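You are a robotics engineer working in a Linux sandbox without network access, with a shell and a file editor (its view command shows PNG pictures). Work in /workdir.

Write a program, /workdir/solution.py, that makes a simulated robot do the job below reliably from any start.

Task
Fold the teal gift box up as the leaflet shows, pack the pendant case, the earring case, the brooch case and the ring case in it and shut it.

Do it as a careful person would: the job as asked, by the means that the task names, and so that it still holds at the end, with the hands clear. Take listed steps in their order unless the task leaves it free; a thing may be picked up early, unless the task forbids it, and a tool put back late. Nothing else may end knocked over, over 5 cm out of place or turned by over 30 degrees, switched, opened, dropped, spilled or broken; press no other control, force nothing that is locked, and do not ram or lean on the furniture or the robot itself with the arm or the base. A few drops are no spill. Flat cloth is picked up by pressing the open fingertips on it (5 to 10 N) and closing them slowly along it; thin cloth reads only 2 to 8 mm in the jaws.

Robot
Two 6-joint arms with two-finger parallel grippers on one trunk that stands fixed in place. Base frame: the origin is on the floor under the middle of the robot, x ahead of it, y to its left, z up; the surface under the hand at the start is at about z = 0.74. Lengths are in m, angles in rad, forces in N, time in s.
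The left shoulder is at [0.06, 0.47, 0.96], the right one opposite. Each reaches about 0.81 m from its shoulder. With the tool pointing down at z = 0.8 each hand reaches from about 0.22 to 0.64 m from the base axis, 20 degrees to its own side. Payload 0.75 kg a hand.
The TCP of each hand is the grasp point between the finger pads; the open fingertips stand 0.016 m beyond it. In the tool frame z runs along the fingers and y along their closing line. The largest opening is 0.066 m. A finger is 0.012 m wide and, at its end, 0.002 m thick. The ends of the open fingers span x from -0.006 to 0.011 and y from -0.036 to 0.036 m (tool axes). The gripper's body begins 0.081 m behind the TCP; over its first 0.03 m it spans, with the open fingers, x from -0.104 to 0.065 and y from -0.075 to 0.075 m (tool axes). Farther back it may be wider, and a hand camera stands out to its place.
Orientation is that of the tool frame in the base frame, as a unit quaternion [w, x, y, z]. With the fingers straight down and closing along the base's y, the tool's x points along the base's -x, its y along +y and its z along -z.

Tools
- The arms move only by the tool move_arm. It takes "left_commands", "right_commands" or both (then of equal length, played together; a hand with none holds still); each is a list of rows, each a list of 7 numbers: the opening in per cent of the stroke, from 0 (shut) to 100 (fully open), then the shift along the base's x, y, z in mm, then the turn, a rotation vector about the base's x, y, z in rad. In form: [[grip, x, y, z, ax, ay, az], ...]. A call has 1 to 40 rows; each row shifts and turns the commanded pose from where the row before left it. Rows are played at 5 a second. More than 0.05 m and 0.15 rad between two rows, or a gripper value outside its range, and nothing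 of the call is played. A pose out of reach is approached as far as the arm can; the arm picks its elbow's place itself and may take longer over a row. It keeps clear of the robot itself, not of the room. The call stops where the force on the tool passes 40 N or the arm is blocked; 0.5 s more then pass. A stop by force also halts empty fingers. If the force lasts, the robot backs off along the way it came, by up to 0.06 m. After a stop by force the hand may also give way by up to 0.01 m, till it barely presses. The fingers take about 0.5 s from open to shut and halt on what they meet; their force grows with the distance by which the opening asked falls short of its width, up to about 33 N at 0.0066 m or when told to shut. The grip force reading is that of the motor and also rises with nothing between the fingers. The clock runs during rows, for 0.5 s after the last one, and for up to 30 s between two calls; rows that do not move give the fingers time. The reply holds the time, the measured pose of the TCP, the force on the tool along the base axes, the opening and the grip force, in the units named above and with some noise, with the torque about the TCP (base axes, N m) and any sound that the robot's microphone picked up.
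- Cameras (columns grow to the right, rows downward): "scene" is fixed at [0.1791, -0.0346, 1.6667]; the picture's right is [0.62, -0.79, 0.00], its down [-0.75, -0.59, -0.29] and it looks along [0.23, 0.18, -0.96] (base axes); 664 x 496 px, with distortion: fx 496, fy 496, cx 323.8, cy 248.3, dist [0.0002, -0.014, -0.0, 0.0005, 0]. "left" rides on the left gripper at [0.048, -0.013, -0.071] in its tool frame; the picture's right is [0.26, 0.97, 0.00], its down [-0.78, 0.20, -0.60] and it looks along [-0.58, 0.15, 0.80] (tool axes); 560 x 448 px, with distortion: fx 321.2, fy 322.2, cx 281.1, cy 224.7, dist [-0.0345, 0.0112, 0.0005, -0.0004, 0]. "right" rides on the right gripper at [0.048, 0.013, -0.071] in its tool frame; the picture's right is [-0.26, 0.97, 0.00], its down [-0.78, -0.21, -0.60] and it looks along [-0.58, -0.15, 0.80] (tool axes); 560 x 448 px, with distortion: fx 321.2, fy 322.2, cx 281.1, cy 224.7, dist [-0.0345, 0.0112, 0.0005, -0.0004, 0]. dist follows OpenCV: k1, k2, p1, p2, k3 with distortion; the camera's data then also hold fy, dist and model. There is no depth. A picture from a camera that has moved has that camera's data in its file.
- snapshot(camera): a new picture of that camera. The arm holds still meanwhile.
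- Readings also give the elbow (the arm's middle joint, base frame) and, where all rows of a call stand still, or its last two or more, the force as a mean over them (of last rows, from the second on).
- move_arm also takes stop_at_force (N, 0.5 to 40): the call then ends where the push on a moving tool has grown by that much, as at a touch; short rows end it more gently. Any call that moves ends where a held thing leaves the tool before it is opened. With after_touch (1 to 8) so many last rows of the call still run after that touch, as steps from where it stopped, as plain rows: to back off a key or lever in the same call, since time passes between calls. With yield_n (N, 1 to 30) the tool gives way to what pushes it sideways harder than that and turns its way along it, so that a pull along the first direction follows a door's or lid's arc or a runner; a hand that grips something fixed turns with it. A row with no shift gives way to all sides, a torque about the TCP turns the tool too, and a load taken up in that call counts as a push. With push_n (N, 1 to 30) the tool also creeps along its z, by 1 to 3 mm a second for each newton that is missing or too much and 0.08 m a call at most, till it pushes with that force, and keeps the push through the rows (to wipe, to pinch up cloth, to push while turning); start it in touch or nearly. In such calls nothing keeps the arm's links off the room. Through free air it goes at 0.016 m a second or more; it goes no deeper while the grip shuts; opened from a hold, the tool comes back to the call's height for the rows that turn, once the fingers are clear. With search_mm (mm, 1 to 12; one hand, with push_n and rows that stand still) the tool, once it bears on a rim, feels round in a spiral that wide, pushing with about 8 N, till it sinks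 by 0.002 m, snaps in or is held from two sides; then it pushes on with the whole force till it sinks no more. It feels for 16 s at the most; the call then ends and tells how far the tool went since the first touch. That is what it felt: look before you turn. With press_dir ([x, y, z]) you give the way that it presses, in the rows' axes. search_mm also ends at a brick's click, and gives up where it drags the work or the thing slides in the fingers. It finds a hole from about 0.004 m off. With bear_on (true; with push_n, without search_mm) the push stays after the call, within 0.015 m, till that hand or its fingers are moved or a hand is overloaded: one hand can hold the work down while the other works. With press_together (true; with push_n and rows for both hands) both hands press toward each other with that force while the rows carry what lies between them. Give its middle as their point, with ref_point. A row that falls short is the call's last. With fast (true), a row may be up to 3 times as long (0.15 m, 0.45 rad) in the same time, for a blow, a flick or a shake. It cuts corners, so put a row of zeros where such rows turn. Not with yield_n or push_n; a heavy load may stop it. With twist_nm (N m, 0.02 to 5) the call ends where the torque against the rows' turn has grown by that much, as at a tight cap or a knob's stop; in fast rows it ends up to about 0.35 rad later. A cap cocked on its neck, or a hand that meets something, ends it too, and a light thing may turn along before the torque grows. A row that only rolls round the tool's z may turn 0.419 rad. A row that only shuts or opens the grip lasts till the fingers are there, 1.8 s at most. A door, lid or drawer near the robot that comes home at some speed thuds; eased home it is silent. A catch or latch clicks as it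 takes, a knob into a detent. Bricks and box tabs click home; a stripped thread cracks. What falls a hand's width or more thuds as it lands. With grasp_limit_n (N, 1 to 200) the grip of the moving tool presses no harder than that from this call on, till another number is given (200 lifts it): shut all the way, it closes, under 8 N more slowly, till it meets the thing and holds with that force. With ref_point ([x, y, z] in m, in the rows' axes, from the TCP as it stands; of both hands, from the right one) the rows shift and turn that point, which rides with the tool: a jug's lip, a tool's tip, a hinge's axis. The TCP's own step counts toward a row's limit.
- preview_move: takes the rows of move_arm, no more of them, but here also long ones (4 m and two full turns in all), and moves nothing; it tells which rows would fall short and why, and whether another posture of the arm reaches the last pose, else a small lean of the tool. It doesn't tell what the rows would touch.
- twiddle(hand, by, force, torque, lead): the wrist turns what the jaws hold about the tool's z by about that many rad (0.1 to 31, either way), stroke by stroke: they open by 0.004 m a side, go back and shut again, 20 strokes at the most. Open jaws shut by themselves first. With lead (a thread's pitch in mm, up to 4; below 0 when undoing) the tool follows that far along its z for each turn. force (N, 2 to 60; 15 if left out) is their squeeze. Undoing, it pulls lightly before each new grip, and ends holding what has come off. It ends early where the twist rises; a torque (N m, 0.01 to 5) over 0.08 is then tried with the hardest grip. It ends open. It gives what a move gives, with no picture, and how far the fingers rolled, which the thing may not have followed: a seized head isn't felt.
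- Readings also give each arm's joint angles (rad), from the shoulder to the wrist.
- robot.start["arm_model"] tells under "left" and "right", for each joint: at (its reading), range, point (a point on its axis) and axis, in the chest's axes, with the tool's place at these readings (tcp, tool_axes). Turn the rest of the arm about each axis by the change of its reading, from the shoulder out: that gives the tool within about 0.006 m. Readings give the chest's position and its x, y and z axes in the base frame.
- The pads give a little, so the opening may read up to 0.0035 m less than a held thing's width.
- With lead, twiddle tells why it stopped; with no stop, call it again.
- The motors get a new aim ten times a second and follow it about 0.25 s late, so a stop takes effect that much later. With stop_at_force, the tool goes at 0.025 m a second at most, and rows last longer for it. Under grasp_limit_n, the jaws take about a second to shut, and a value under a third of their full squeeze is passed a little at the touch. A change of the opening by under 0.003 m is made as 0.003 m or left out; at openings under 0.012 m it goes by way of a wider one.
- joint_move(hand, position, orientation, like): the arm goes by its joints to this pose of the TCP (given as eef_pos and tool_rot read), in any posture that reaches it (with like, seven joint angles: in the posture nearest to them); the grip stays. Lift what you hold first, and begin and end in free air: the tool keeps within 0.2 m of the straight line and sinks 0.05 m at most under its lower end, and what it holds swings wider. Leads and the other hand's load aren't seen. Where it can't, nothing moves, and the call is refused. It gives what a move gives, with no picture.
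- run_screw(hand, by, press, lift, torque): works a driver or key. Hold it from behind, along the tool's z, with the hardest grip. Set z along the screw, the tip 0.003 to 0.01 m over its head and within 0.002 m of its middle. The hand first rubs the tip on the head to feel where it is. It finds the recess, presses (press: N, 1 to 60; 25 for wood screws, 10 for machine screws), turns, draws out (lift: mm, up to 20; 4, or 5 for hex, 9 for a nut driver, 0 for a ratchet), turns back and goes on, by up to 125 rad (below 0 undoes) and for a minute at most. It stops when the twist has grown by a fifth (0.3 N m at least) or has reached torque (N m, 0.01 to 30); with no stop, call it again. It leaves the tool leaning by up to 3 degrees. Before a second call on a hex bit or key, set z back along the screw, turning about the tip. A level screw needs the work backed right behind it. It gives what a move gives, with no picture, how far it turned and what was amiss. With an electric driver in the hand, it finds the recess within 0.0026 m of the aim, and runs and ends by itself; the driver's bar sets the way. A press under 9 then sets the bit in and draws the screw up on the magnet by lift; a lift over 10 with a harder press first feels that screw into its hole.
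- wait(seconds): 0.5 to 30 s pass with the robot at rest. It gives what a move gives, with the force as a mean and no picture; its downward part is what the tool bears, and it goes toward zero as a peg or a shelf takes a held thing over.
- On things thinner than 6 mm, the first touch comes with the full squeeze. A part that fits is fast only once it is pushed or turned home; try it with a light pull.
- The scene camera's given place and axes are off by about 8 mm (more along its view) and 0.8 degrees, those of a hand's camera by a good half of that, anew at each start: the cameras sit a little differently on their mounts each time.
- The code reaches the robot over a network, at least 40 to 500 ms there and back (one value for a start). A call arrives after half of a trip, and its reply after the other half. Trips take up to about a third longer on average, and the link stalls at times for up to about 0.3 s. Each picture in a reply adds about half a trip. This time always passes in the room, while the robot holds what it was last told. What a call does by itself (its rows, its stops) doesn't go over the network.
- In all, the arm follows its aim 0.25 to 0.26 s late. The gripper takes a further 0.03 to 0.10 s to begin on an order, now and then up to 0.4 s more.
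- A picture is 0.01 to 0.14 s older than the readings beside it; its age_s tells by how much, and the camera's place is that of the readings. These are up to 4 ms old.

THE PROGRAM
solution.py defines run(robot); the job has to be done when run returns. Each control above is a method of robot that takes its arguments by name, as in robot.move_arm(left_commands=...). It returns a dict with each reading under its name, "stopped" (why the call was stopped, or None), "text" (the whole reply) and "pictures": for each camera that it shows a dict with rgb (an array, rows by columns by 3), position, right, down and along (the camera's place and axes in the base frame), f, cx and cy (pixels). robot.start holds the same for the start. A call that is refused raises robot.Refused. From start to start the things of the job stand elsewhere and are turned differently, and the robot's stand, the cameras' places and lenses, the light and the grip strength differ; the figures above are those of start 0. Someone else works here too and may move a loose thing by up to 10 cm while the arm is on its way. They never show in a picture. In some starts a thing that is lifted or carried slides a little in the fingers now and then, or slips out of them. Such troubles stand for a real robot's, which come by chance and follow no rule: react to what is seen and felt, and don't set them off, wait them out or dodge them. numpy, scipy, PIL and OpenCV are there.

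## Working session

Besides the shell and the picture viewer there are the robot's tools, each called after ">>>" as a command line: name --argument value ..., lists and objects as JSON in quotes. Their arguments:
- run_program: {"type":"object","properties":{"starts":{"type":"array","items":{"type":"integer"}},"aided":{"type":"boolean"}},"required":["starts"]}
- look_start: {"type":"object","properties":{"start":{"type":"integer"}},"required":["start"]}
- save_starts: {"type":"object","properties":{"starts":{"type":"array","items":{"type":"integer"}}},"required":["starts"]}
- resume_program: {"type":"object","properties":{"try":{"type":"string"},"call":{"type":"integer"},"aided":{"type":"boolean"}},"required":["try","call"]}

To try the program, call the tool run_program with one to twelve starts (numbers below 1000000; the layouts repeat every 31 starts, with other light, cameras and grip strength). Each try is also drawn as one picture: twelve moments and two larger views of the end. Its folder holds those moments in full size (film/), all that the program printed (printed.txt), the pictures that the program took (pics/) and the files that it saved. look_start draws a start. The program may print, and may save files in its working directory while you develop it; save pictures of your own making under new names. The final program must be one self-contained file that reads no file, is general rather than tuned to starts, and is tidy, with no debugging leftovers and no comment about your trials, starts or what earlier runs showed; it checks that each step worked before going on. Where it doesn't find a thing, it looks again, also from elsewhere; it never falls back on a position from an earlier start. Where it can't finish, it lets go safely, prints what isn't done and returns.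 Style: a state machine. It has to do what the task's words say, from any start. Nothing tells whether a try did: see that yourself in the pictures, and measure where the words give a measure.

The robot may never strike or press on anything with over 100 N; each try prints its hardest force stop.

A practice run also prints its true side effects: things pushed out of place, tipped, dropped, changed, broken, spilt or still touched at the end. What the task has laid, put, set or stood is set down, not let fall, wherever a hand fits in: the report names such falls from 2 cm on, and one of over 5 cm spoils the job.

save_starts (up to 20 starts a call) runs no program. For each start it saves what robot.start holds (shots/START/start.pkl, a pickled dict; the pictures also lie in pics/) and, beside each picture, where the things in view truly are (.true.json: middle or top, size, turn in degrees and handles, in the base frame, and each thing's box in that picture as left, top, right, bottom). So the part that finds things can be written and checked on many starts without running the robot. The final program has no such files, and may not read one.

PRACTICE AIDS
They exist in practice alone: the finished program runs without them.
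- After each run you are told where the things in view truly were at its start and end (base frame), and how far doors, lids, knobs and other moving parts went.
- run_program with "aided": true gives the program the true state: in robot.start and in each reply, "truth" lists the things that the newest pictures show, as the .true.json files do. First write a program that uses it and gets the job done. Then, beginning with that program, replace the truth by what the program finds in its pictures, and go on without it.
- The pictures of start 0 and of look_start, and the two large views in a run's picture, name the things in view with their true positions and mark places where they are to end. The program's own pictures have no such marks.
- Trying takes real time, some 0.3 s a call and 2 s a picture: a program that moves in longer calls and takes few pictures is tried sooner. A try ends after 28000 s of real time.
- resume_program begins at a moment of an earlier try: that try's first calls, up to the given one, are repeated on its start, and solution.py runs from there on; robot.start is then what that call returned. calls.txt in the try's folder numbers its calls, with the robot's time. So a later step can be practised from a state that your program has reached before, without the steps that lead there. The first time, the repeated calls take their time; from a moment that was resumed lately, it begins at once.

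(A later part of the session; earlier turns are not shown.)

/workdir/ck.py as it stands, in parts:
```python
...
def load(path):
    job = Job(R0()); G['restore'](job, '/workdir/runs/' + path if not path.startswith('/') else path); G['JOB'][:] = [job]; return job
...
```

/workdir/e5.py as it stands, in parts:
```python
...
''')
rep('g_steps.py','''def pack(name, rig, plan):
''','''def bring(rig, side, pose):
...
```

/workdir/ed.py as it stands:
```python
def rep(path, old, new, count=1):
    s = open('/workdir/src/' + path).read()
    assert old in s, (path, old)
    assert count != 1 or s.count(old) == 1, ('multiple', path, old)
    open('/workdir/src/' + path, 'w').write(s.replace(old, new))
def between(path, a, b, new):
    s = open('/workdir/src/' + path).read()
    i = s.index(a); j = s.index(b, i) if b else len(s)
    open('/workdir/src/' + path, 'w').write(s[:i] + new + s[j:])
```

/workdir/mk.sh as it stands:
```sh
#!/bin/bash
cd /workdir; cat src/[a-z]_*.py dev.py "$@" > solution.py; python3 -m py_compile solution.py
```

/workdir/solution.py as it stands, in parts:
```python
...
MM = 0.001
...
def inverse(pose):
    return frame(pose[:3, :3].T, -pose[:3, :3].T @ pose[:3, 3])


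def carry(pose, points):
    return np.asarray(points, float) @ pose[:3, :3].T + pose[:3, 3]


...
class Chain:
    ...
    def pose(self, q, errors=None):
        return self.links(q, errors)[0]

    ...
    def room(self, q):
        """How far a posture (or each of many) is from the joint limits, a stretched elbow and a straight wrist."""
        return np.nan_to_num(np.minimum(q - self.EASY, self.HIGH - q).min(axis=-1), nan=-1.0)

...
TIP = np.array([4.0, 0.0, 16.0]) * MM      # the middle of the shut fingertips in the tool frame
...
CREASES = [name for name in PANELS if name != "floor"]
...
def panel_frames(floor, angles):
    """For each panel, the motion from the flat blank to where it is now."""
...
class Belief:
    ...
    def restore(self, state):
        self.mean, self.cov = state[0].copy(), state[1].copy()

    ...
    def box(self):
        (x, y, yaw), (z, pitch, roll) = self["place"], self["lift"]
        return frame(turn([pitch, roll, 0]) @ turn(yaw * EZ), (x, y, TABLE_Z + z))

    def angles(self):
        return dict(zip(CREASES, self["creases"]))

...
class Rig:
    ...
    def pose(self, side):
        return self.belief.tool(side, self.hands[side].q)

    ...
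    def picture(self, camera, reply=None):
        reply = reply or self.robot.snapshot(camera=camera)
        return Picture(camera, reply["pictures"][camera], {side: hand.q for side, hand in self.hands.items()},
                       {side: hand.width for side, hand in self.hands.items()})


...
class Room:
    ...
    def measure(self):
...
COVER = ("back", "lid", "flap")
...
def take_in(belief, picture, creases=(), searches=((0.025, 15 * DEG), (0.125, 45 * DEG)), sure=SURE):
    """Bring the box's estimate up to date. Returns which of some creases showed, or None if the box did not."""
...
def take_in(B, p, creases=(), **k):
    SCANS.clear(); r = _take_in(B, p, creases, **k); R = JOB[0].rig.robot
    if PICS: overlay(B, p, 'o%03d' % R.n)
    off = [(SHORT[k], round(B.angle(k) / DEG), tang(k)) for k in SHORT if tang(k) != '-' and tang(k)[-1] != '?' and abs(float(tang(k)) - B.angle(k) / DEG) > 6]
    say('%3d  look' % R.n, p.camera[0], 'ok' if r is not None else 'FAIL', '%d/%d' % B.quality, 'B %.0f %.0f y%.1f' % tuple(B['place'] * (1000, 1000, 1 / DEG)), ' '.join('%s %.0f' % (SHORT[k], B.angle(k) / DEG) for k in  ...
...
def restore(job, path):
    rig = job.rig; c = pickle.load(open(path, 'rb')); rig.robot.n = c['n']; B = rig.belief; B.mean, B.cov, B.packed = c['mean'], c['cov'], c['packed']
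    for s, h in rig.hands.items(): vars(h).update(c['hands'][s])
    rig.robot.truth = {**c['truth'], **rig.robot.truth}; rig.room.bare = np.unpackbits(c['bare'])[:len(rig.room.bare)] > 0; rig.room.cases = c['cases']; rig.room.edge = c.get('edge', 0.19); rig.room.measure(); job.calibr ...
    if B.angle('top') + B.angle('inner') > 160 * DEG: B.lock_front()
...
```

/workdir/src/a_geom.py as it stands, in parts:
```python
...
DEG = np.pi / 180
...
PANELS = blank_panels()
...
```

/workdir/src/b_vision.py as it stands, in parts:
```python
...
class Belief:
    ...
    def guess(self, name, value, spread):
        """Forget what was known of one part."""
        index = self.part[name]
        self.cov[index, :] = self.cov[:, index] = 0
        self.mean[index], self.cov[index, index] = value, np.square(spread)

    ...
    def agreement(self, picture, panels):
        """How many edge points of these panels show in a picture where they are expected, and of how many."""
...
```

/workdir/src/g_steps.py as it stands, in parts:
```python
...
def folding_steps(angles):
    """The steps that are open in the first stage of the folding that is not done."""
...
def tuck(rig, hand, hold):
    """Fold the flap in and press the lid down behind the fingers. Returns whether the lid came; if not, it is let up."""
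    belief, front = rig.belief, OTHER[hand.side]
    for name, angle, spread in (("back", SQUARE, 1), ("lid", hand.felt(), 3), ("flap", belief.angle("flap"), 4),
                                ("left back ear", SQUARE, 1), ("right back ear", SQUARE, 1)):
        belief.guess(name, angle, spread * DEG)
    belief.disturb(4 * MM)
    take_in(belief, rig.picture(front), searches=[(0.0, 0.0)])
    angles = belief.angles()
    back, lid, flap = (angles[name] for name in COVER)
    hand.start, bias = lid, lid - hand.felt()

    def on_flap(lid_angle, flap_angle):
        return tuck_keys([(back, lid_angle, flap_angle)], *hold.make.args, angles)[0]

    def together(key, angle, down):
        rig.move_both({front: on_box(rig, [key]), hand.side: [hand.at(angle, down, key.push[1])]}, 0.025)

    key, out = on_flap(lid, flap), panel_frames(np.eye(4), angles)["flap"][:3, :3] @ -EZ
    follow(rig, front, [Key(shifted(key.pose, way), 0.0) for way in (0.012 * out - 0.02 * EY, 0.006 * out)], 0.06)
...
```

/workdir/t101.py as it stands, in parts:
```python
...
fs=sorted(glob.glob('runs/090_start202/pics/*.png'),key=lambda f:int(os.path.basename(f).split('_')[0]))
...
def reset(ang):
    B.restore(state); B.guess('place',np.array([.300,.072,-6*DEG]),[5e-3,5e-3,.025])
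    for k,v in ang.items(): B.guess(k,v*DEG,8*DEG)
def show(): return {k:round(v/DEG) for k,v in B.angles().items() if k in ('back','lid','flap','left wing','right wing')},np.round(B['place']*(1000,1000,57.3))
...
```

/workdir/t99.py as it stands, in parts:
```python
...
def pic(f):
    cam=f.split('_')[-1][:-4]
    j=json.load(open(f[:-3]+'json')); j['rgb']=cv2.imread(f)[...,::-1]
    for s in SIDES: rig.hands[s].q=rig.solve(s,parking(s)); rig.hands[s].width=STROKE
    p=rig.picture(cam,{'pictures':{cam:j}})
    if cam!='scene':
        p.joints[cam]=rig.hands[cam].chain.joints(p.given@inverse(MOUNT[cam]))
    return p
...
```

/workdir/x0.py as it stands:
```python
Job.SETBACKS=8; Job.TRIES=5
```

```bash
cd /workdir; for d in runs/08[6789]_start*; do awk '/PLAN.*shut the lid/{f=1} f&&/f \[66, 90/{getline; print; exit}' $d/log.txt | cut -c1-190 | sed "s/^/${d: -5} /"; done; cat > t107.py <<'E'
from t101 import *
f=fs[-6]
for pl in ([.305,.073,-1*DEG],[.301,.069,-6*DEG]):
  for lid in (63,66,69):
    reset(dict(back=90,lid=lid,flap=62)); B.guess('place',np.array(pl),[4.5e-3,4.5e-3,.022]); p=pic(f); p.openings['right']=0.0
    for n,a,s in (('back',90,1),('lid',lid,3),('flap',62,4)): B.guess(n,a*DEG,s*DEG)
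    r=G['_take_in'](B,p,searches=[(0.,0.)]); print(lid,r,*show(),B.agreement(p,PANELS))
E
python t107.py
```

```text
art48 752  look r ok 47/61 B 292 151 y-19.7   | T 291 151 741 y-20 t0 bk 91 lid 67 flap 60 Lw 94? Rw 101 OFF [('top', 84, '92'), ('in', 96, '87')]
art50 752  look r ok 30/30 B 311 171 y5.4   | T 317 174 741 y6 t0 bk 91 lid 66 flap 62 Lw 93? Rw 101 
art52 658  look r ok 42/57 B 328 -25 y-38.5   | T 325 -27 741 y-39 t0 bk 91 lid 67 flap 59 Lw 93 Rw 101 
art55 767  look r FAIL 19/20 B 317 27 y4.1   | T 312 26 741 y4 t0 bk 91 lid 65 flap 59 Lw 95 Rw 100 
art57 742  look r ok 65/75 B 338 103 y-50.2   | T 340 101 741 y-50 t0 bk 91 lid 68 flap 56 Lw 97 Rw 101 
art59 782  look r ok 38/38 B 334 21 y-49.7   | T 333 21 741 y-49 t0 bk 91 lid 65 flap 13 Lw 96? Rw 101 OFF [('flap', 58, '13')]
art62 735  look r ok 21/21 B 315 157 y5.5   | T 309 156 741 y5 t0 bk 91 lid 63 flap 60 Lw 96? Rw 100 
art66 757  look r FAIL 19/19 B 310 160 y4.9   | T 305 159 741 y5 t0 bk 91 lid 63 flap 59 Lw 98? Rw 100 
art67 768  look r ok 23/23 B 355 130 y2.4   | T 361 131 741 y2 t0 bk 91 lid 67 flap 60 Lw 97 Rw 101? 
art71 674  look r ok 39/39 B 296 14 y316.6   | T 295 12 741 y-44 t0 bk 91 lid 60 flap 29 Lw 97 Rw 99 OFF [('flap', 64, '29')]
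art77 657  look r ok 53/53 B 355 63 y-20.8   | T 361 63 741 y-21 t0 bk 91 lid 70 flap 70 Lw 97 Rw 98 
rt101 689  look r ok 27/29 B 367 65 y-23.0   | T 364 65 741 y-23 t0 bk 91 lid 64 flap 57 Lw 95? Rw 98 
rt121 734  look r ok 28/29 B 379 65 y8.6   | T 378 62 741 y8 t0 bk 91 lid 63 flap 64 Lw 95? Rw 100 
art39 763  look r ok 23/23 B 372 64 y-13.1   | T 370 66 741 y-13 t0 bk 91 lid 65 flap 64 Lw 95 Rw 99 
art41 674  look r ok 27/27 B 344 63 y-24.6   | T 343 59 741 y-25 t0 bk 91 lid 64 flap 55 Lw 94 Rw 101 
art42 675  look r ok 23/23 B 325 58 y4.1   | T 320 59 741 y4 t0 bk 91 lid 65 flap 67 Lw 101 Rw 96 
art43 774  look r ok 34/36 B 339 49 y-21.4   | T 341 44 741 y-22 t0 bk 91 lid 65 flap 60 Lw 95 Rw 101 
art60 651  look r ok 61/61 B 348 75 y-46.0   | T 351 76 741 y-46 t0 bk 91 lid 69 flap 60 Lw 96 Rw 97 
art63 684  look r ok 23/24 B 348 79 y-1.8   | T 379 74 741 y-2 t0 bk 91 lid 64 flap 52 Lw 94 Rw 101 
art69 686  look r ok 39/39 B 314 89 y3.0   | T 306 89 741 y3 t0 bk 91 lid 63 flap 60 Lw 96 Rw 100 
art90 774  look r FAIL 18/18 B 393 67 y13.4   | T 392 62 741 y13 t0 bk 91 lid 66 flap 61 Lw 96? Rw 101 
art96 913  look r ok 24/24 B 319 154 y9.3   | T 319 156 741 y9 t0 bk 91 lid 65 flap 57 Lw 96? Rw 101 OFF [('flap', 75, '57')]
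art69 714  look r ok 41/42 B 314 98 y4.2   | T 306 97 741 y4 t0 bk 91 lid 61 flap 60 Lw 96 Rw 100 
63 [] {'back': 91, 'lid': 66, 'flap': 64, 'right wing': 102, 'left wing': 96} [270.  70.  -1.] (np.int64(28), 30)
66 [] {'back': 90, 'lid': 67, 'flap': 64, 'right wing': 102, 'left wing': 96} [270.  70.  -1.] (np.int64(29), 31)
69 [] {'back': 91, 'lid': 66, 'flap': 62, 'right wing': 102, 'left wing': 96} [306.  73.  -1.] (np.int64(35), 37)
63 None {'back': 90, 'lid': 63, 'flap': 62, 'right wing': 102, 'left wing': 96} [301.  69.  -6.] (np.int64(5), 35)
66 None {'back': 90, 'lid': 66, 'flap': 62, 'right wing': 102, 'left wing': 96} [301.  69.  -6.] (np.int64(5), 19)
69 None {'back': 90, 'lid': 69, 'flap': 62, 'right wing': 102, 'left wing': 96} [301.  69.  -6.] (np.int64(24), 55)
```

```bash
cd /workdir; python - <<'E'
from ed import *
rep('g_steps.py','''    take_in(belief, rig.picture(front), searches=[(0.0, 0.0)])
''','''    take_in(belief, rig.picture(front), searches=[(0.0, 0.0)])
    along = belief.box()[:2, 0]                # from so near, nothing shows where the box lies along its front wall
    belief.guess("place", belief["place"] - np.r_[along * (along @ (belief.box() - hand.box)[:2, 3]), 0],
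                 [3 * MM, 3 * MM, 0.02])
''')
E
./mk.sh x0.py; cat > t108.py <<'E'
from t101 import *
# dry run of the re-fold of the flap and of the search for a case against a stub robot
reset(dict(back=52,lid=51,flap=31)); rig.room.bare[:]=True; rig.room.measure()
pl,way=G['_plan_any'](rig,folding_steps(B.angles()),[])
keys=pl.stroke.make(B.angles())
for k in keys[::2]: print(np.round(carry(k.pose,TIP)*1000),np.round(k.pose[:3,2],2),[round(k.angles[n]/DEG) for n in COVER], np.round(carry(inverse(panel_frames(np.eye(4),k.angles)['flap'])@k.pose,TIP)*1000))
reset(dict(back=48,lid=47,flap=62)); print(folding_steps(B.angles())); pl,way=G['_plan_any'](rig,[partial(shutting,B.angles())],[]); print(pl.score,len(way))
reset(dict(back=0,lid=0,flap=0)); print(folding_steps(B.angles()))
reset(dict(back=0,lid=0,flap=60)); print([s().name for s in folding_steps(B.angles())])
d='runs/090_start206'
st,_=pickle.load(open('cal_206.pkl','rb')); B.restore(st); B.packed.clear(); room=rig.room; room.cases.clear(); room.hints.clear()
for k in CREASES: B.guess(k,0.,1e-3)
B.locked=(); rig.tried.clear()
G['overlook']=lambda rig: pic(d+'/pics/038_scene.png')
def v(rig,t,*a):
    print('view',np.round(t*1000)); return iter(())
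G['views_of']=v
try: G['locate'](rig,'brooch case')
except Trouble as e: print(e)
E
python t108.py | cut -c1-200; cat src/[a-z]_*.py > solution.py; python -m pyflakes solution.py 2>&1 | head; awk 'length>125' solution.py; python -c "import solution"; cp solution.py final_C.py
```

```text
[  0.  23. 197.] [ 0.4  0.6 -0.7] [52, 51, 31] [  0. 290.   0.]
[  0.  68. 165.] [ 0.4  0.7 -0.6] [49, 48, 40] [  0. 245.   0.]
[  0.  98. 161.] [ 0.4  0.7 -0.5] [42, 42, 59] [  0. 245.   0.]
[  0. 126. 150.] [ 0.4  0.8 -0.5] [36, 35, 78] [  0. 245.   1.]
[  0. 152. 134.] [ 0.4  0.8 -0.4] [30, 29, 96] [  0. 244.   1.]
[  0. 175. 112.] [ 0.4  0.9 -0.3] [23, 23, 115] [  0. 244.   1.]
[  0. 147. 137.] [ 0.4  0.8 -0.4] [31, 30, 94] [  0. 244.   1.]
[  0. 115. 155.] [ 0.4  0.8 -0.5] [39, 38, 73] [  0. 245.   1.]
[]
0.25687760895448 0
[functools.partial(<function lifting at 0x7fb1e3611940>, 'flap', {'front': np.float64(1.5585790220309363), 'top': np.float64(1.4660765716752369), 'inner': np.float64(1.6755160819145565), 'back': np.fl
['raise the back wall']
view [ 306. -138.  760.]
view [ 364. -164.  760.]
view [391. -86. 760.]
view [314. -61. 760.]
view [ 400. -120.  760.]
view [372. 141. 760.]
view [ 550. -120.  760.]
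view [400.  30. 760.]
the brooch case is not to be seen
python3.13: No module named pyflakes
```

>>> run_program --starts '[212,213,214,215,216,217,218,219,220,221]'

```text
start 212: the program ran to its end; ended at 1676 s after 766 calls; force stops 0; side effects: none; picture: runs/091_start212/film.png
truly, at the start (base frame, m): teal gift box middle [0.353, 0.188, 0.741], turned -70.0 degrees; pendant case middle [0.444, -0.025, 0.752], turned -77.0 degrees; teal gift box inside top [0.355, 0.189, 0.743], turned -70.0 degrees; earring case middle [0.457, -0.105, 0.752], turned -87.0 degrees; brooch case middle [0.523, -0.012, 0.752], turned -84.0 degrees; ring case middle [0.536, -0.093, 0.752], turned -73.0 degrees; order tray middle [0.49, -0.058, 0.744], turned -81.0 degrees; teal gift box right front ear middle [0.307, 0.058, 0.741], turned to -0.0 degrees (shut 90.0, open 0.0); teal gift box left back ear middle [0.398, 0.317, 0.741], turned to 0.0 degrees (shut 90.0, open 0.0); teal gift box back wall middle [0.435, 0.218, 0.741], turned to -0.0 degrees (shut 90.0, open 0.0); teal gift box left lid wing middle [0.48, 0.338, 0.741], turned to 0.0 degrees (shut 90.0, open 0.0); teal gift box right side middle [0.39, 0.088, 0.741], turned to 0.0 degrees (shut 90.0, open 0.0); teal gift box left side middle [0.317, 0.288, 0.741], turned to 0.0 degrees (shut 90.0, open 0.0); teal gift box lid middle [0.511, 0.246, 0.741], turned to -0.0 degrees (shut 90.0, open 0.0); teal gift box lid flap middle [0.584, 0.273, 0.741], turned to 0.0 degrees (shut 90.0, open 0.0); teal gift box right back ear middle [0.471, 0.118, 0.741], turned to 0.0 degrees (shut 90.0, open 0.0)
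truly, at the end (base frame, m): teal gift box middle [0.307, 0.108, 0.741], turned -6.0 degrees; polishing cloth middle [0.458, -0.347, 0.756], its own corners [[0.374, -0.313, 0.741], [0.354, -0.395, 0.742], [0.524, -0.345, 0.741], [0.495, -0.222, 0.741]], 32% lying open; folded work t-shirt middle [0.422, 0.641, 0.769], turned -89.0 degrees; folded work t-shirt middle [0.428, 0.633, 0.749], turned -91.0 degrees; teal gift box back wall middle [0.314, 0.175, 0.762], turned to 87.5 degrees (shut 90.0, open 0.0); teal gift box right back ear middle [0.377, 0.164, 0.761], turned to 89.4 degrees (shut 90.0, open 0.0); teal gift box lid middle [0.307, 0.115, 0.778], turned to 95.5 degrees (shut 90.0, open 0.0); teal gift box left lid wing middle [0.228, 0.121, 0.763], turned to 97.4 degrees (shut 90.0, open 0.0); teal gift box left side middle [0.221, 0.117, 0.762], turned to 89.7 degrees (shut 90.0, open 0.0); teal gift box right lid wing middle [0.387, 0.105, 0.763], turned to 98.4 degrees (shut 90.0, open 0.0); teal gift box right side middle [0.393, 0.099, 0.762], turned to 90.4 degrees (shut 90.0, open 0.0); teal gift box wall top middle [0.3, 0.045, 0.782], turned to 87.7 degrees (shut 90.0, open 0.0); teal gift box inner wall middle [0.3, 0.049, 0.762], turned to 91.3 degrees (shut 90.0, open 0.0); teal gift box front wall middle [0.3, 0.041, 0.762], turned to 89.2 degrees (shut 90.0, open 0.0); order tray middle [0.486, -0.059, 0.744], turned -80.0 degrees
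truly, parts that move: teal gift box right front ear turns from 90 (shut) to 0 (open) degrees: -0 at the start, -18.1 to 149.1 on the way, 89.5 at the end; teal gift box left back ear turns from 90 (shut) to 0 (open) degrees: 0 at the start, -9.7 to 151.1 on the way, 89.3 at the end; teal gift box back wall turns from 90 (shut) to 0 (open) degrees: -0 at the start, -0.8 to 90.6 on the way, 87.5 at the end; teal gift box left lid wing turns from 90 (shut) to 0 (open) degrees: 0 at the start, 0 to 172 on the way, 97.4 at the end; teal gift box right side turns from 90 (shut) to 0 (open) degrees: 0 at the start, 0 to 142.5 on the way, 90.4 at the end; teal gift box left side turns from 90 (shut) to 0 (open) degrees: 0 at the start, 0 to 140.8 on the way, 89.7 at the end; teal gift box lid turns from 90 (shut) to 0 (open) degrees: -0 at the start, -0.5 to 95.5 on the way, 95.5 at the end; teal gift box lid flap turns from 90 (shut) to 0 (open) degrees: 0 at the start, 0 to 108.9 on the way, 84 at the end
Setback: the fingers missed the earring case.
Setback: the brooch case has moved.
The box is folded, packed and shut.

start 213: the program ran to its end; ended at 1660 s after 756 calls; force stops 0; side effects: none; picture: runs/091_start213/film.png
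truly, at the start (base frame, m): teal gift box middle [0.335, 0.157, 0.741], turned -68.0 degrees; pendant case middle [0.433, -0.097, 0.752], turned 170.0 degrees; teal gift box inside top [0.337, 0.158, 0.743], turned -68.0 degrees; earring case middle [0.354, -0.076, 0.752], turned 160.0 degrees; brooch case middle [0.414, -0.174, 0.752], turned 163.0 degrees; ring case middle [0.334, -0.154, 0.752], turned 174.0 degrees; order tray middle [0.385, -0.126, 0.744], turned 166.0 degrees; teal gift box right front ear middle [0.294, 0.025, 0.741], turned to -0.0 degrees (shut 90.0, open 0.0); teal gift box right side middle [0.375, 0.058, 0.741], turned to 0.0 degrees (shut 90.0, open 0.0); teal gift box front wall middle [0.255, 0.124, 0.741], turned to -0.0 degrees (shut 90.0, open 0.0); teal gift box back wall middle [0.416, 0.19, 0.741], turned to -0.0 degrees (shut 90.0, open 0.0); polishing cloth middle [0.458, -0.397, 0.756], its own corners [[0.374, -0.363, 0.741], [0.354, -0.445, 0.742], [0.524, -0.395, 0.741], [0.495, -0.272, 0.741]], 32% lying open; teal gift box wall top middle [0.233, 0.116, 0.741], turned to -0.0 degrees (shut 90.0, open 0.0); teal gift box right back ear middle [0.455, 0.091, 0.741], turned to 0.0 degrees (shut 90.0, open 0.0); teal gift box inner wall middle [0.212, 0.107, 0.741], turned to -0.0 degrees (shut 90.0, open 0.0); teal gift box left side middle [0.295, 0.256, 0.741], turned to 0.0 degrees (shut 90.0, open 0.0)
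truly, at the end (base frame, m): teal gift box middle [0.368, 0.112, 0.741], turned 4.0 degrees; polishing cloth middle [0.458, -0.397, 0.756], its own corners [[0.374, -0.363, 0.741], [0.354, -0.445, 0.742], [0.524, -0.395, 0.741], [0.495, -0.272, 0.741]], 32% lying open; folded work t-shirt middle [0.422, 0.591, 0.769], turned -89.0 degrees; folded work t-shirt middle [0.428, 0.583, 0.749], turned -91.0 degrees; teal gift box back wall middle [0.364, 0.18, 0.762], turned to 87.5 degrees (shut 90.0, open 0.0); teal gift box lid middle [0.368, 0.119, 0.778], turned to 95.6 degrees (shut 90.0, open 0.0); order tray middle [0.383, -0.128, 0.744], turned 165.0 degrees; teal gift box left lid wing middle [0.287, 0.112, 0.763], turned to 94.2 degrees (shut 90.0, open 0.0); teal gift box left side middle [0.282, 0.107, 0.762], turned to 89.7 degrees (shut 90.0, open 0.0); teal gift box right lid wing middle [0.447, 0.123, 0.764], turned to 99.8 degrees (shut 90.0, open 0.0); teal gift box right side middle [0.454, 0.118, 0.762], turned to 91.8 degrees (shut 90.0, open 0.0); teal gift box wall top middle [0.372, 0.049, 0.782], turned to 79.4 degrees (shut 90.0, open 0.0); teal gift box inner wall middle [0.372, 0.053, 0.763], turned to 99.4 degrees (shut 90.0, open 0.0); teal gift box front wall middle [0.372, 0.046, 0.762], turned to 89.4 degrees (shut 90.0, open 0.0)
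truly, parts that move: teal gift box right front ear turns from 90 (shut) to 0 (open) degrees: -0 at the start, -18.6 to 147 on the way, 89.5 at the end; teal gift box right side turns from 90 (shut) to 0 (open) degrees: 0 at the start, 0 to 142.7 on the way, 91.8 at the end; teal gift box front wall turns from 90 (shut) to 0 (open) degrees: -0 at the start, -2.4 to 90.7 on the way, 89.4 at the end; teal gift box back wall turns from 90 (shut) to 0 (open) degrees: -0 at the start, -0.6 to 90.6 on the way, 87.5 at the end; teal gift box wall top turns from 90 (shut) to 0 (open) degrees: -0 at the start, -0 to 81 on the way, 79.4 at the end; teal gift box right back ear turns from 90 (shut) to 0 (open) degrees: 0 at the start, -18.6 to 149.6 on the way, 89.4 at the end; teal gift box inner wall turns from 90 (shut) to 0 (open) degrees: -0 at the start, -1.3 to 122.8 on the way, 99.4 at the end; teal gift box left side turns from 90 (shut) to 0 (open) degrees: 0 at the start, 0 to 133.1 on the way, 89.7 at the end
The box is folded, packed and shut.

start 214: the program ran to its end; ended at 1683 s after 789 calls; force stops 0; side effects: none; picture: runs/091_start214/film.png
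truly, at the start (base frame, m): teal gift box middle [0.427, 0.132, 0.741], turned -65.0 degrees; pendant case middle [0.609, -0.148, 0.752], turned 93.0 degrees; teal gift box inside top [0.429, 0.133, 0.743], turned -65.0 degrees; earring case middle [0.611, -0.066, 0.752], turned 83.0 degrees; brooch case middle [0.529, -0.146, 0.752], turned 86.0 degrees; ring case middle [0.531, -0.064, 0.752], turned 97.0 degrees; teal gift box left side middle [0.382, 0.229, 0.741], turned to 0.0 degrees (shut 90.0, open 0.0); teal gift box left front ear middle [0.303, 0.192, 0.741], turned to -0.0 degrees (shut 90.0, open 0.0); teal gift box front wall middle [0.349, 0.096, 0.741], turned to -0.0 degrees (shut 90.0, open 0.0); teal gift box wall top middle [0.327, 0.086, 0.741], turned to -0.0 degrees (shut 90.0, open 0.0); teal gift box left back ear middle [0.461, 0.265, 0.741], turned to 0.0 degrees (shut 90.0, open 0.0); teal gift box inner wall middle [0.307, 0.076, 0.741], turned to -0.0 degrees (shut 90.0, open 0.0); teal gift box back wall middle [0.506, 0.169, 0.741], turned to -0.0 degrees (shut 90.0, open 0.0); teal gift box right side middle [0.472, 0.036, 0.741], turned to 0.0 degrees (shut 90.0, open 0.0); teal gift box right front ear middle [0.392, -0.001, 0.741], turned to -0.0 degrees (shut 90.0, open 0.0); teal gift box left lid wing middle [0.541, 0.292, 0.741], turned to 0.0 degrees (shut 90.0, open 0.0)
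truly, at the end (base frame, m): teal gift box middle [0.407, 0.084, 0.741], turned -20.0 degrees; teal gift box inside top [0.407, 0.085, 0.743], turned -20.0 degrees; polishing cloth middle [0.558, -0.397, 0.756], its own corners [[0.474, -0.363, 0.741], [0.454, -0.445, 0.742], [0.624, -0.395, 0.741], [0.595, -0.272, 0.741]], 32% lying open; folded work t-shirt middle [0.522, 0.591, 0.769], turned -89.0 degrees; teal gift box left back ear middle [0.369, 0.165, 0.761], turned to 89.3 degrees (shut 90.0, open 0.0); folded work t-shirt middle [0.528, 0.583, 0.749], turned -91.0 degrees; teal gift box back wall middle [0.43, 0.147, 0.762], turned to 87.0 degrees (shut 90.0, open 0.0); teal gift box left lid wing middle [0.332, 0.116, 0.765], turned to 94.3 degrees (shut 90.0, open 0.0); teal gift box left side middle [0.325, 0.114, 0.762], turned to 89.6 degrees (shut 90.0, open 0.0); teal gift box lid middle [0.409, 0.09, 0.78], turned to 94.4 degrees (shut 90.0, open 0.0); teal gift box lid flap middle [0.387, 0.032, 0.763], turned to 85.1 degrees (shut 90.0, open 0.0); teal gift box wall top middle [0.385, 0.024, 0.782], turned to 80.6 degrees (shut 90.0, open 0.0); teal gift box inner wall middle [0.386, 0.028, 0.763], turned to 98.2 degrees (shut 90.0, open 0.0); teal gift box right side middle [0.487, 0.054, 0.762], turned to 91.2 degrees (shut 90.0, open 0.0); teal gift box front wall middle [0.383, 0.021, 0.762], turned to 89.3 degrees (shut 90.0, open 0.0); order tray middle [0.57, -0.107, 0.744], turned 89.0 degrees
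truly, parts that move: teal gift box left side turns from 90 (shut) to 0 (open) degrees: 0 at the start, 0 to 137.8 on the way, 89.6 at the end; teal gift box left front ear turns from 90 (shut) to 0 (open) degrees: -0 at the start, -4.5 to 149.7 on the way, 89.5 at the end; teal gift box front wall turns from 90 (shut) to 0 (open) degrees: -0 at the start, -0.1 to 90.8 on the way, 89.3 at the end; teal gift box wall top turns from 90 (shut) to 0 (open) degrees: -0 at the start, -0.4 to 84.8 on the way, 80.6 at the end; teal gift box left back ear turns from 90 (shut) to 0 (open) degrees: 0 at the start, -4.7 to 150.7 on the way, 89.3 at the end; teal gift box inner wall turns from 90 (shut) to 0 (open) degrees: -0 at the start, -1.3 to 122.7 on the way, 98.2 at the end; teal gift box back wall turns from 90 (shut) to 0 (open) degrees: -0 at the start, -0.4 to 90.7 on the way, 87 at the end; teal gift box right side turns from 90 (shut) to 0 (open) degrees: 0 at the start, 0 to 142.3 on the way, 91.2 at the end
Setback: the pendant case has moved.
Setback: the ring case has moved.
The box is folded, packed and shut.

start 215: the program ran to its end; ended at 2052 s after 908 calls; force stops 0; side effects: none; picture: runs/091_start215/film.png
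truly, at the start (base frame, m): teal gift box middle [0.405, 0.148, 0.741], turned -66.0 degrees; pendant case middle [0.403, -0.123, 0.752], turned -80.0 degrees; teal gift box inside top [0.407, 0.148, 0.743], turned -66.0 degrees; earring case middle [0.412, -0.205, 0.752], turned -90.0 degrees; brooch case middle [0.483, -0.115, 0.752], turned -87.0 degrees; ring case middle [0.491, -0.197, 0.752], turned -76.0 degrees; teal gift box front wall middle [0.326, 0.113, 0.741], turned to -0.0 degrees (shut 90.0, open 0.0); teal gift box wall top middle [0.305, 0.104, 0.741], turned to -0.0 degrees (shut 90.0, open 0.0); teal gift box inner wall middle [0.283, 0.094, 0.741], turned to 0.0 degrees (shut 90.0, open 0.0); teal gift box right front ear middle [0.367, 0.015, 0.741], turned to -0.0 degrees (shut 90.0, open 0.0); teal gift box right side middle [0.448, 0.05, 0.741], turned to 0.0 degrees (shut 90.0, open 0.0); teal gift box left front ear middle [0.282, 0.21, 0.741], turned to -0.0 degrees (shut 90.0, open 0.0); teal gift box left side middle [0.363, 0.245, 0.741], turned to 0.0 degrees (shut 90.0, open 0.0); teal gift box back wall middle [0.485, 0.183, 0.741], turned to -0.0 degrees (shut 90.0, open 0.0); teal gift box right back ear middle [0.527, 0.085, 0.741], turned to 0.0 degrees (shut 90.0, open 0.0); teal gift box left back ear middle [0.442, 0.28, 0.741], turned to 0.0 degrees (shut 90.0, open 0.0)
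truly, at the end (base frame, m): polishing cloth middle [0.508, -0.397, 0.756], its own corners [[0.424, -0.363, 0.741], [0.404, -0.445, 0.742], [0.574, -0.395, 0.741], [0.545, -0.272, 0.741]], 32% lying open; folded work t-shirt middle [0.472, 0.591, 0.769], turned -89.0 degrees; folded work t-shirt middle [0.478, 0.583, 0.749], turned -91.0 degrees; order tray middle [0.45, -0.182, 0.744], turned -88.0 degrees; teal gift box wall top middle [0.385, -0.072, 0.781], turned to 93.7 degrees (shut 90.0, open 0.0); teal gift box front wall middle [0.385, -0.075, 0.762], turned to 89.3 degrees (shut 90.0, open 0.0); teal gift box lid flap middle [0.385, -0.063, 0.782], turned to 89.7 degrees (shut 90.0, open 0.0); teal gift box inner wall middle [0.385, -0.068, 0.761], turned to 85.2 degrees (shut 90.0, open 0.0); teal gift box left back ear middle [0.327, 0.058, 0.761], turned to 89.4 degrees (shut 90.0, open 0.0); teal gift box back wall middle [0.391, 0.06, 0.762], turned to 86.1 degrees (shut 90.0, open 0.0); teal gift box left lid wing middle [0.308, -0.001, 0.775], turned to 99.8 degrees (shut 90.0, open 0.0); teal gift box lid middle [0.388, 0.0, 0.789], turned to 86.6 degrees (shut 90.0, open 0.0); teal gift box left side middle [0.302, -0.005, 0.762], turned to 91.9 degrees (shut 90.0, open 0.0)
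truly, parts that move: teal gift box front wall turns from 90 (shut) to 0 (open) degrees: -0 at the start, -1.5 to 90.8 on the way, 89.3 at the end; teal gift box wall top turns from 90 (shut) to 0 (open) degrees: -0 at the start, -0.4 to 95.2 on the way, 93.7 at the end; teal gift box inner wall turns from 90 (shut) to 0 (open) degrees: 0 at the start, -1 to 122.8 on the way, 85.2 at the end; teal gift box right front ear turns from 90 (shut) to 0 (open) degrees: -0 at the start, -14.1 to 145.8 on the way, 89.5 at the end; teal gift box right side turns from 90 (shut) to 0 (open) degrees: 0 at the start, 0 to 141 on the way, 91.9 at the end; teal gift box left front ear turns from 90 (shut) to 0 (open) degrees: -0 at the start, -5.6 to 150.5 on the way, 89.5 at the end; teal gift box left side turns from 90 (shut) to 0 (open) degrees: 0 at the start, 0 to 138.6 on the way, 91.9 at the end; teal gift box back wall turns from 90 (shut) to 0 (open) degrees: -0 at the start, -0.8 to 90.7 on the way, 86.1 at the end
Setback: the left hand cannot reach [0.387 0.032 0.787].
The box is folded, packed and shut.

start 216: the program ran to its end; ended at 1726 s after 776 calls; force stops 0; side effects: none; picture: runs/091_start216/film.png
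truly, at the start (base frame, m): teal gift box middle [0.321, 0.227, 0.741], turned -96.0 degrees; pendant case middle [0.381, -0.03, 0.752], turned -72.0 degrees; teal gift box inside top [0.322, 0.227, 0.743], turned -96.0 degrees; earring case middle [0.4, -0.109, 0.752], turned -82.0 degrees; brooch case middle [0.458, -0.011, 0.752], turned -79.0 degrees; ring case middle [0.478, -0.09, 0.752], turned -68.0 degrees; teal gift box back wall middle [0.407, 0.218, 0.741], turned to -0.0 degrees (shut 90.0, open 0.0); teal gift box lid middle [0.488, 0.209, 0.741], turned to -0.0 degrees (shut 90.0, open 0.0); teal gift box left back ear middle [0.418, 0.323, 0.741], turned to 0.0 degrees (shut 90.0, open 0.0); teal gift box left lid wing middle [0.501, 0.305, 0.741], turned to 0.0 degrees (shut 90.0, open 0.0); teal gift box right back ear middle [0.395, 0.112, 0.741], turned to 0.0 degrees (shut 90.0, open 0.0); teal gift box right lid wing middle [0.48, 0.112, 0.741], turned to 0.0 degrees (shut 90.0, open 0.0); teal gift box left side middle [0.332, 0.333, 0.741], turned to 0.0 degrees (shut 90.0, open 0.0); teal gift box lid flap middle [0.564, 0.2, 0.741], turned to 0.0 degrees (shut 90.0, open 0.0); teal gift box right side middle [0.309, 0.121, 0.741], turned to 0.0 degrees (shut 90.0, open 0.0); order tray middle [0.429, -0.059, 0.744], turned -76.0 degrees
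truly, at the end (base frame, m): teal gift box middle [0.326, 0.139, 0.741], turned 5.0 degrees; polishing cloth middle [0.408, -0.347, 0.756], its own corners [[0.324, -0.313, 0.741], [0.304, -0.395, 0.742], [0.474, -0.345, 0.741], [0.445, -0.222, 0.741]], 32% lying open; teal gift box back wall middle [0.32, 0.207, 0.762], turned to 87.0 degrees (shut 90.0, open 0.0); folded work t-shirt middle [0.369, 0.645, 0.769], turned -90.0 degrees; folded work t-shirt middle [0.375, 0.636, 0.749], turned -93.0 degrees; teal gift box lid middle [0.325, 0.146, 0.78], turned to 94.6 degrees (shut 90.0, open 0.0); teal gift box right lid wing middle [0.405, 0.152, 0.765], turned to 100.0 degrees (shut 90.0, open 0.0); teal gift box right side middle [0.412, 0.147, 0.762], turned to 89.7 degrees (shut 90.0, open 0.0); teal gift box left lid wing middle [0.246, 0.137, 0.765], turned to 97.0 degrees (shut 90.0, open 0.0); teal gift box left side middle [0.24, 0.131, 0.762], turned to 89.6 degrees (shut 90.0, open 0.0); teal gift box wall top middle [0.332, 0.076, 0.782], turned to 89.6 degrees (shut 90.0, open 0.0); teal gift box inner wall middle [0.332, 0.08, 0.762], turned to 89.4 degrees (shut 90.0, open 0.0); teal gift box front wall middle [0.332, 0.073, 0.762], turned to 89.2 degrees (shut 90.0, open 0.0); order tray middle [0.428, -0.056, 0.744], turned -77.0 degrees
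truly, parts that move: teal gift box back wall turns from 90 (shut) to 0 (open) degrees: -0 at the start, -1.2 to 90.6 on the way, 87 at the end; teal gift box lid turns from 90 (shut) to 0 (open) degrees: -0 at the start, -1.9 to 94.7 on the way, 94.6 at the end; teal gift box left back ear turns from 90 (shut) to 0 (open) degrees: 0 at the start, -33.2 to 151.7 on the way, 89.3 at the end; teal gift box left lid wing turns from 90 (shut) to 0 (open) degrees: 0 at the start, 0 to 172 on the way, 97 at the end; teal gift box right back ear turns from 90 (shut) to 0 (open) degrees: 0 at the start, -9.9 to 148.9 on the way, 89.3 at the end; teal gift box right lid wing turns from 90 (shut) to 0 (open) degrees: 0 at the start, 0 to 172 on the way, 100 at the end; teal gift box left side turns from 90 (shut) to 0 (open) degrees: 0 at the start, 0 to 147.8 on the way, 89.6 at the end; teal gift box lid flap turns from 90 (shut) to 0 (open) degrees: 0 at the start, -0.4 to 123.6 on the way, 84.8 at the end
The box is folded, packed and shut.

start 217: the program ran to its end; ended at 1864 s after 755 calls; force stops 1, the hardest at 44 N; side effects: none; picture: runs/091_start217/film.png
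truly, at the start (base frame, m): teal gift box middle [0.368, 0.236, 0.741], turned -91.0 degrees; pendant case middle [0.354, -0.055, 0.752], turned -20.0 degrees; teal gift box inside top [0.369, 0.236, 0.743], turned -91.0 degrees; earring case middle [0.428, -0.088, 0.752], turned -30.0 degrees; brooch case middle [0.386, 0.018, 0.752], turned -27.0 degrees; ring case middle [0.461, -0.015, 0.752], turned -16.0 degrees; teal gift box back wall middle [0.454, 0.235, 0.741], turned to -0.0 degrees (shut 90.0, open 0.0); teal gift box right side middle [0.366, 0.13, 0.741], turned to 0.0 degrees (shut 90.0, open 0.0); teal gift box right back ear middle [0.452, 0.129, 0.741], turned to 0.0 degrees (shut 90.0, open 0.0); teal gift box front wall middle [0.281, 0.237, 0.741], turned to -0.0 degrees (shut 90.0, open 0.0); teal gift box left side middle [0.369, 0.343, 0.741], turned to 0.0 degrees (shut 90.0, open 0.0); teal gift box wall top middle [0.257, 0.238, 0.741], turned to -0.0 degrees (shut 90.0, open 0.0); teal gift box right front ear middle [0.278, 0.131, 0.741], turned to -0.0 degrees (shut 90.0, open 0.0); teal gift box left back ear middle [0.455, 0.342, 0.741], turned to 0.0 degrees (shut 90.0, open 0.0); teal gift box lid middle [0.536, 0.235, 0.741], turned to -0.0 degrees (shut 90.0, open 0.0); teal gift box right lid wing middle [0.537, 0.138, 0.741], turned to 0.0 degrees (shut 90.0, open 0.0)
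truly, at the end (base frame, m): teal gift box middle [0.301, 0.167, 0.741], turned 4.0 degrees; polishing cloth middle [0.408, -0.297, 0.756], its own corners [[0.324, -0.263, 0.741], [0.304, -0.345, 0.742], [0.474, -0.295, 0.741], [0.445, -0.172, 0.741]], 32% lying open; teal gift box back wall middle [0.297, 0.235, 0.762], turned to 87.1 degrees (shut 90.0, open 0.0); teal gift box lid middle [0.301, 0.174, 0.778], turned to 95.6 degrees (shut 90.0, open 0.0); teal gift box right lid wing middle [0.381, 0.178, 0.764], turned to 95.0 degrees (shut 90.0, open 0.0); teal gift box right side middle [0.387, 0.173, 0.762], turned to 90.2 degrees (shut 90.0, open 0.0); folded work t-shirt middle [0.372, 0.691, 0.769], turned -89.0 degrees; teal gift box left lid wing middle [0.221, 0.167, 0.764], turned to 97.1 degrees (shut 90.0, open 0.0); folded work t-shirt middle [0.378, 0.683, 0.749], turned -91.0 degrees; teal gift box left side middle [0.215, 0.162, 0.762], turned to 89.6 degrees (shut 90.0, open 0.0); teal gift box wall top middle [0.305, 0.104, 0.782], turned to 83.3 degrees (shut 90.0, open 0.0); teal gift box inner wall middle [0.305, 0.108, 0.763], turned to 95.6 degrees (shut 90.0, open 0.0); teal gift box front wall middle [0.305, 0.101, 0.762], turned to 89.3 degrees (shut 90.0, open 0.0); order tray middle [0.406, -0.034, 0.744], turned -24.0 degrees; stone tray middle [0.525, -0.77, 0.744], turned -90.0 degrees
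truly, parts that move: teal gift box back wall turns from 90 (shut) to 0 (open) degrees: -0 at the start, -0.7 to 90.6 on the way, 87.1 at the end; teal gift box right side turns from 90 (shut) to 0 (open) degrees: 0 at the start, 0 to 143.7 on the way, 90.2 at the end; teal gift box right back ear turns from 90 (shut) to 0 (open) degrees: 0 at the start, -21.3 to 151.9 on the way, 89.3 at the end; teal gift box front wall turns from 90 (shut) to 0 (open) degrees: -0 at the start, -1.6 to 90.7 on the way, 89.3 at the end; teal gift box left side turns from 90 (shut) to 0 (open) degrees: 0 at the start, 0 to 140.7 on the way, 89.6 at the end; teal gift box wall top turns from 90 (shut) to 0 (open) degrees: -0 at the start, -0.2 to 83.6 on the way, 83.3 at the end; teal gift box right front ear turns from 90 (shut) to 0 (open) degrees: -0 at the start, -21.4 to 149.9 on the way, 89.5 at the end; teal gift box left back ear turns from 90 (shut) to 0 (open) degrees: 0 at the start, -9.6 to 151.1 on the way, 89.7 at the end
Setback: the left hand was stopped: stopped in row 21 (left hand): the force on the tool passed its limit at 44 N (the readings are from after the stop); the commanded pose is now the measured one.
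The box is folded, packed and shut.

start 218: the program ran to its end; ended at 1533 s after 716 calls; force stops 0; side effects: none; picture: runs/091_start218/film.png
truly, at the start (base frame, m): teal gift box middle [0.368, 0.103, 0.741], turned -71.0 degrees; pendant case middle [0.398, -0.228, 0.752], turned 25.0 degrees; teal gift box inside top [0.369, 0.104, 0.743], turned -71.0 degrees; earring case middle [0.474, -0.198, 0.752], turned 15.0 degrees; brooch case middle [0.369, -0.154, 0.752], turned 18.0 degrees; ring case middle [0.445, -0.124, 0.752], turned 29.0 degrees; teal gift box front wall middle [0.286, 0.075, 0.741], turned to -0.0 degrees (shut 90.0, open 0.0); teal gift box wall top middle [0.264, 0.067, 0.741], turned to -0.0 degrees (shut 90.0, open 0.0); teal gift box left side middle [0.333, 0.204, 0.741], turned to 0.0 degrees (shut 90.0, open 0.0); teal gift box back wall middle [0.45, 0.132, 0.741], turned to -0.0 degrees (shut 90.0, open 0.0); teal gift box inner wall middle [0.242, 0.06, 0.741], turned to 0.0 degrees (shut 90.0, open 0.0); teal gift box left front ear middle [0.25, 0.175, 0.741], turned to -0.0 degrees (shut 90.0, open 0.0); teal gift box right side middle [0.403, 0.003, 0.741], turned to 0.0 degrees (shut 90.0, open 0.0); teal gift box right front ear middle [0.319, -0.026, 0.741], turned to -0.0 degrees (shut 90.0, open 0.0); teal gift box left back ear middle [0.414, 0.232, 0.741], turned to 0.0 degrees (shut 90.0, open 0.0); teal gift box right back ear middle [0.484, 0.031, 0.741], turned to 0.0 degrees (shut 90.0, open 0.0)
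truly, at the end (base frame, m): teal gift box middle [0.327, 0.022, 0.741], turned -44.0 degrees; teal gift box inside top [0.328, 0.024, 0.743], turned -44.0 degrees; polishing cloth middle [0.458, -0.447, 0.756], its own corners [[0.374, -0.413, 0.741], [0.354, -0.495, 0.742], [0.524, -0.445, 0.741], [0.495, -0.322, 0.741]], 32% lying open; folded work t-shirt middle [0.422, 0.541, 0.769], turned -89.0 degrees; folded work t-shirt middle [0.428, 0.533, 0.749], turned -91.0 degrees; order tray middle [0.42, -0.177, 0.744], turned 21.0 degrees; teal gift box left back ear middle [0.325, 0.112, 0.762], turned to 89.4 degrees (shut 90.0, open 0.0); teal gift box left lid wing middle [0.272, 0.082, 0.764], turned to 95.8 degrees (shut 90.0, open 0.0); teal gift box left side middle [0.264, 0.082, 0.762], turned to 89.5 degrees (shut 90.0, open 0.0); teal gift box back wall middle [0.374, 0.071, 0.762], turned to 87.1 degrees (shut 90.0, open 0.0); teal gift box lid middle [0.332, 0.027, 0.779], turned to 95.4 degrees (shut 90.0, open 0.0); teal gift box right side middle [0.389, -0.038, 0.762], turned to 89.5 degrees (shut 90.0, open 0.0); teal gift box wall top middle [0.283, -0.024, 0.782], turned to 82.8 degrees (shut 90.0, open 0.0); teal gift box front wall middle [0.281, -0.026, 0.762], turned to 89.3 degrees (shut 90.0, open 0.0); teal gift box inner wall middle [0.286, -0.021, 0.763], turned to 96.1 degrees (shut 90.0, open 0.0); teal gift box left front ear middle [0.239, 0.019, 0.762], turned to 89.5 degrees (shut 90.0, open 0.0)
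truly, parts that move: teal gift box front wall turns from 90 (shut) to 0 (open) degrees: -0 at the start, -0.1 to 90.8 on the way, 89.3 at the end; teal gift box wall top turns from 90 (shut) to 0 (open) degrees: -0 at the start, -0.3 to 84.2 on the way, 82.8 at the end; teal gift box left side turns from 90 (shut) to 0 (open) degrees: 0 at the start, 0 to 140.6 on the way, 89.5 at the end; teal gift box back wall turns from 90 (shut) to 0 (open) degrees: -0 at the start, -0.7 to 90.6 on the way, 87.1 at the end; teal gift box inner wall turns from 90 (shut) to 0 (open) degrees: 0 at the start, -1 to 126.7 on the way, 96.1 at the end; teal gift box left front ear turns from 90 (shut) to 0 (open) degrees: -0 at the start, -9 to 145.7 on the way, 89.5 at the end; teal gift box right side turns from 90 (shut) to 0 (open) degrees: 0 at the start, 0 to 143.3 on the way, 89.5 at the end; teal gift box right front ear turns from 90 (shut) to 0 (open) degrees: -0 at the start, -20.4 to 146.5 on the way, 89.5 at the end
The box is folded, packed and shut.

start 219: the program ran to its end; ended at 1665 s after 721 calls; force stops 0; side effects: none; picture: runs/091_start219/film.png
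truly, at the start (base frame, m): teal gift box middle [0.445, 0.179, 0.741], turned -28.0 degrees; pendant case middle [0.348, -0.122, 0.752], turned -72.0 degrees; teal gift box inside top [0.446, 0.18, 0.743], turned -28.0 degrees; earring case middle [0.368, -0.201, 0.752], turned -82.0 degrees; brooch case middle [0.426, -0.102, 0.752], turned -79.0 degrees; ring case middle [0.446, -0.182, 0.752], turned -68.0 degrees; teal gift box left front ear middle [0.31, 0.15, 0.741], turned to -0.0 degrees (shut 90.0, open 0.0); teal gift box wall top middle [0.394, 0.081, 0.741], turned to -0.0 degrees (shut 90.0, open 0.0); teal gift box inner wall middle [0.383, 0.061, 0.741], turned to 0.0 degrees (shut 90.0, open 0.0); teal gift box front wall middle [0.405, 0.102, 0.741], turned to -0.0 degrees (shut 90.0, open 0.0); teal gift box left side middle [0.351, 0.228, 0.741], turned to 0.0 degrees (shut 90.0, open 0.0); teal gift box right front ear middle [0.498, 0.051, 0.741], turned to -0.0 degrees (shut 90.0, open 0.0); teal gift box right side middle [0.539, 0.129, 0.741], turned to 0.0 degrees (shut 90.0, open 0.0); teal gift box left back ear middle [0.391, 0.304, 0.741], turned to 0.0 degrees (shut 90.0, open 0.0); teal gift box back wall middle [0.485, 0.255, 0.741], turned to -0.0 degrees (shut 90.0, open 0.0); order tray middle [0.397, -0.151, 0.744], turned -76.0 degrees
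truly, at the end (base frame, m): teal gift box middle [0.349, 0.072, 0.741], turned -43.0 degrees; polishing cloth middle [0.508, -0.397, 0.756], its own corners [[0.424, -0.363, 0.741], [0.404, -0.445, 0.742], [0.574, -0.395, 0.741], [0.545, -0.272, 0.741]], 32% lying open; folded work t-shirt middle [0.472, 0.591, 0.769], turned -89.0 degrees; folded work t-shirt middle [0.478, 0.584, 0.749], turned -92.0 degrees; teal gift box left back ear middle [0.345, 0.162, 0.761], turned to 89.3 degrees (shut 90.0, open 0.0); teal gift box left lid wing middle [0.294, 0.131, 0.763], turned to 96.1 degrees (shut 90.0, open 0.0); teal gift box left side middle [0.286, 0.131, 0.762], turned to 89.7 degrees (shut 90.0, open 0.0); order tray middle [0.397, -0.151, 0.744], turned -76.0 degrees; teal gift box back wall middle [0.395, 0.122, 0.762], turned to 87.4 degrees (shut 90.0, open 0.0); teal gift box lid middle [0.354, 0.077, 0.778], turned to 95.6 degrees (shut 90.0, open 0.0); teal gift box wall top middle [0.306, 0.026, 0.782], turned to 82.7 degrees (shut 90.0, open 0.0); teal gift box inner wall middle [0.309, 0.028, 0.763], turned to 96.2 degrees (shut 90.0, open 0.0); teal gift box front wall middle [0.304, 0.023, 0.762], turned to 89.3 degrees (shut 90.0, open 0.0); teal gift box right side middle [0.413, 0.014, 0.762], turned to 90.2 degrees (shut 90.0, open 0.0)
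truly, parts that move: teal gift box left front ear turns from 90 (shut) to 0 (open) degrees: -0 at the start, -22.4 to 147.4 on the way, 89.5 at the end; teal gift box wall top turns from 90 (shut) to 0 (open) degrees: -0 at the start, -0.3 to 82.9 on the way, 82.7 at the end; teal gift box inner wall turns from 90 (shut) to 0 (open) degrees: 0 at the start, -1.2 to 121.9 on the way, 96.2 at the end; teal gift box front wall turns from 90 (shut) to 0 (open) degrees: -0 at the start, -3.6 to 90.7 on the way, 89.3 at the end; teal gift box left side turns from 90 (shut) to 0 (open) degrees: 0 at the start, 0 to 146.2 on the way, 89.7 at the end; teal gift box right front ear turns from 90 (shut) to 0 (open) degrees: -0 at the start, -12.3 to 147 on the way, 89.5 at the end; teal gift box right side turns from 90 (shut) to 0 (open) degrees: 0 at the start, 0 to 142.1 on the way, 90.2 at the end; teal gift box left back ear turns from 90 (shut) to 0 (open) degrees: 0 at the start, -22.8 to 152.7 on the way, 89.3 at the end
The box is folded, packed and shut.

start 220: the program ran to its end; ended at 1770 s after 758 calls; force stops 0; side effects: none; picture: runs/091_start220/film.png
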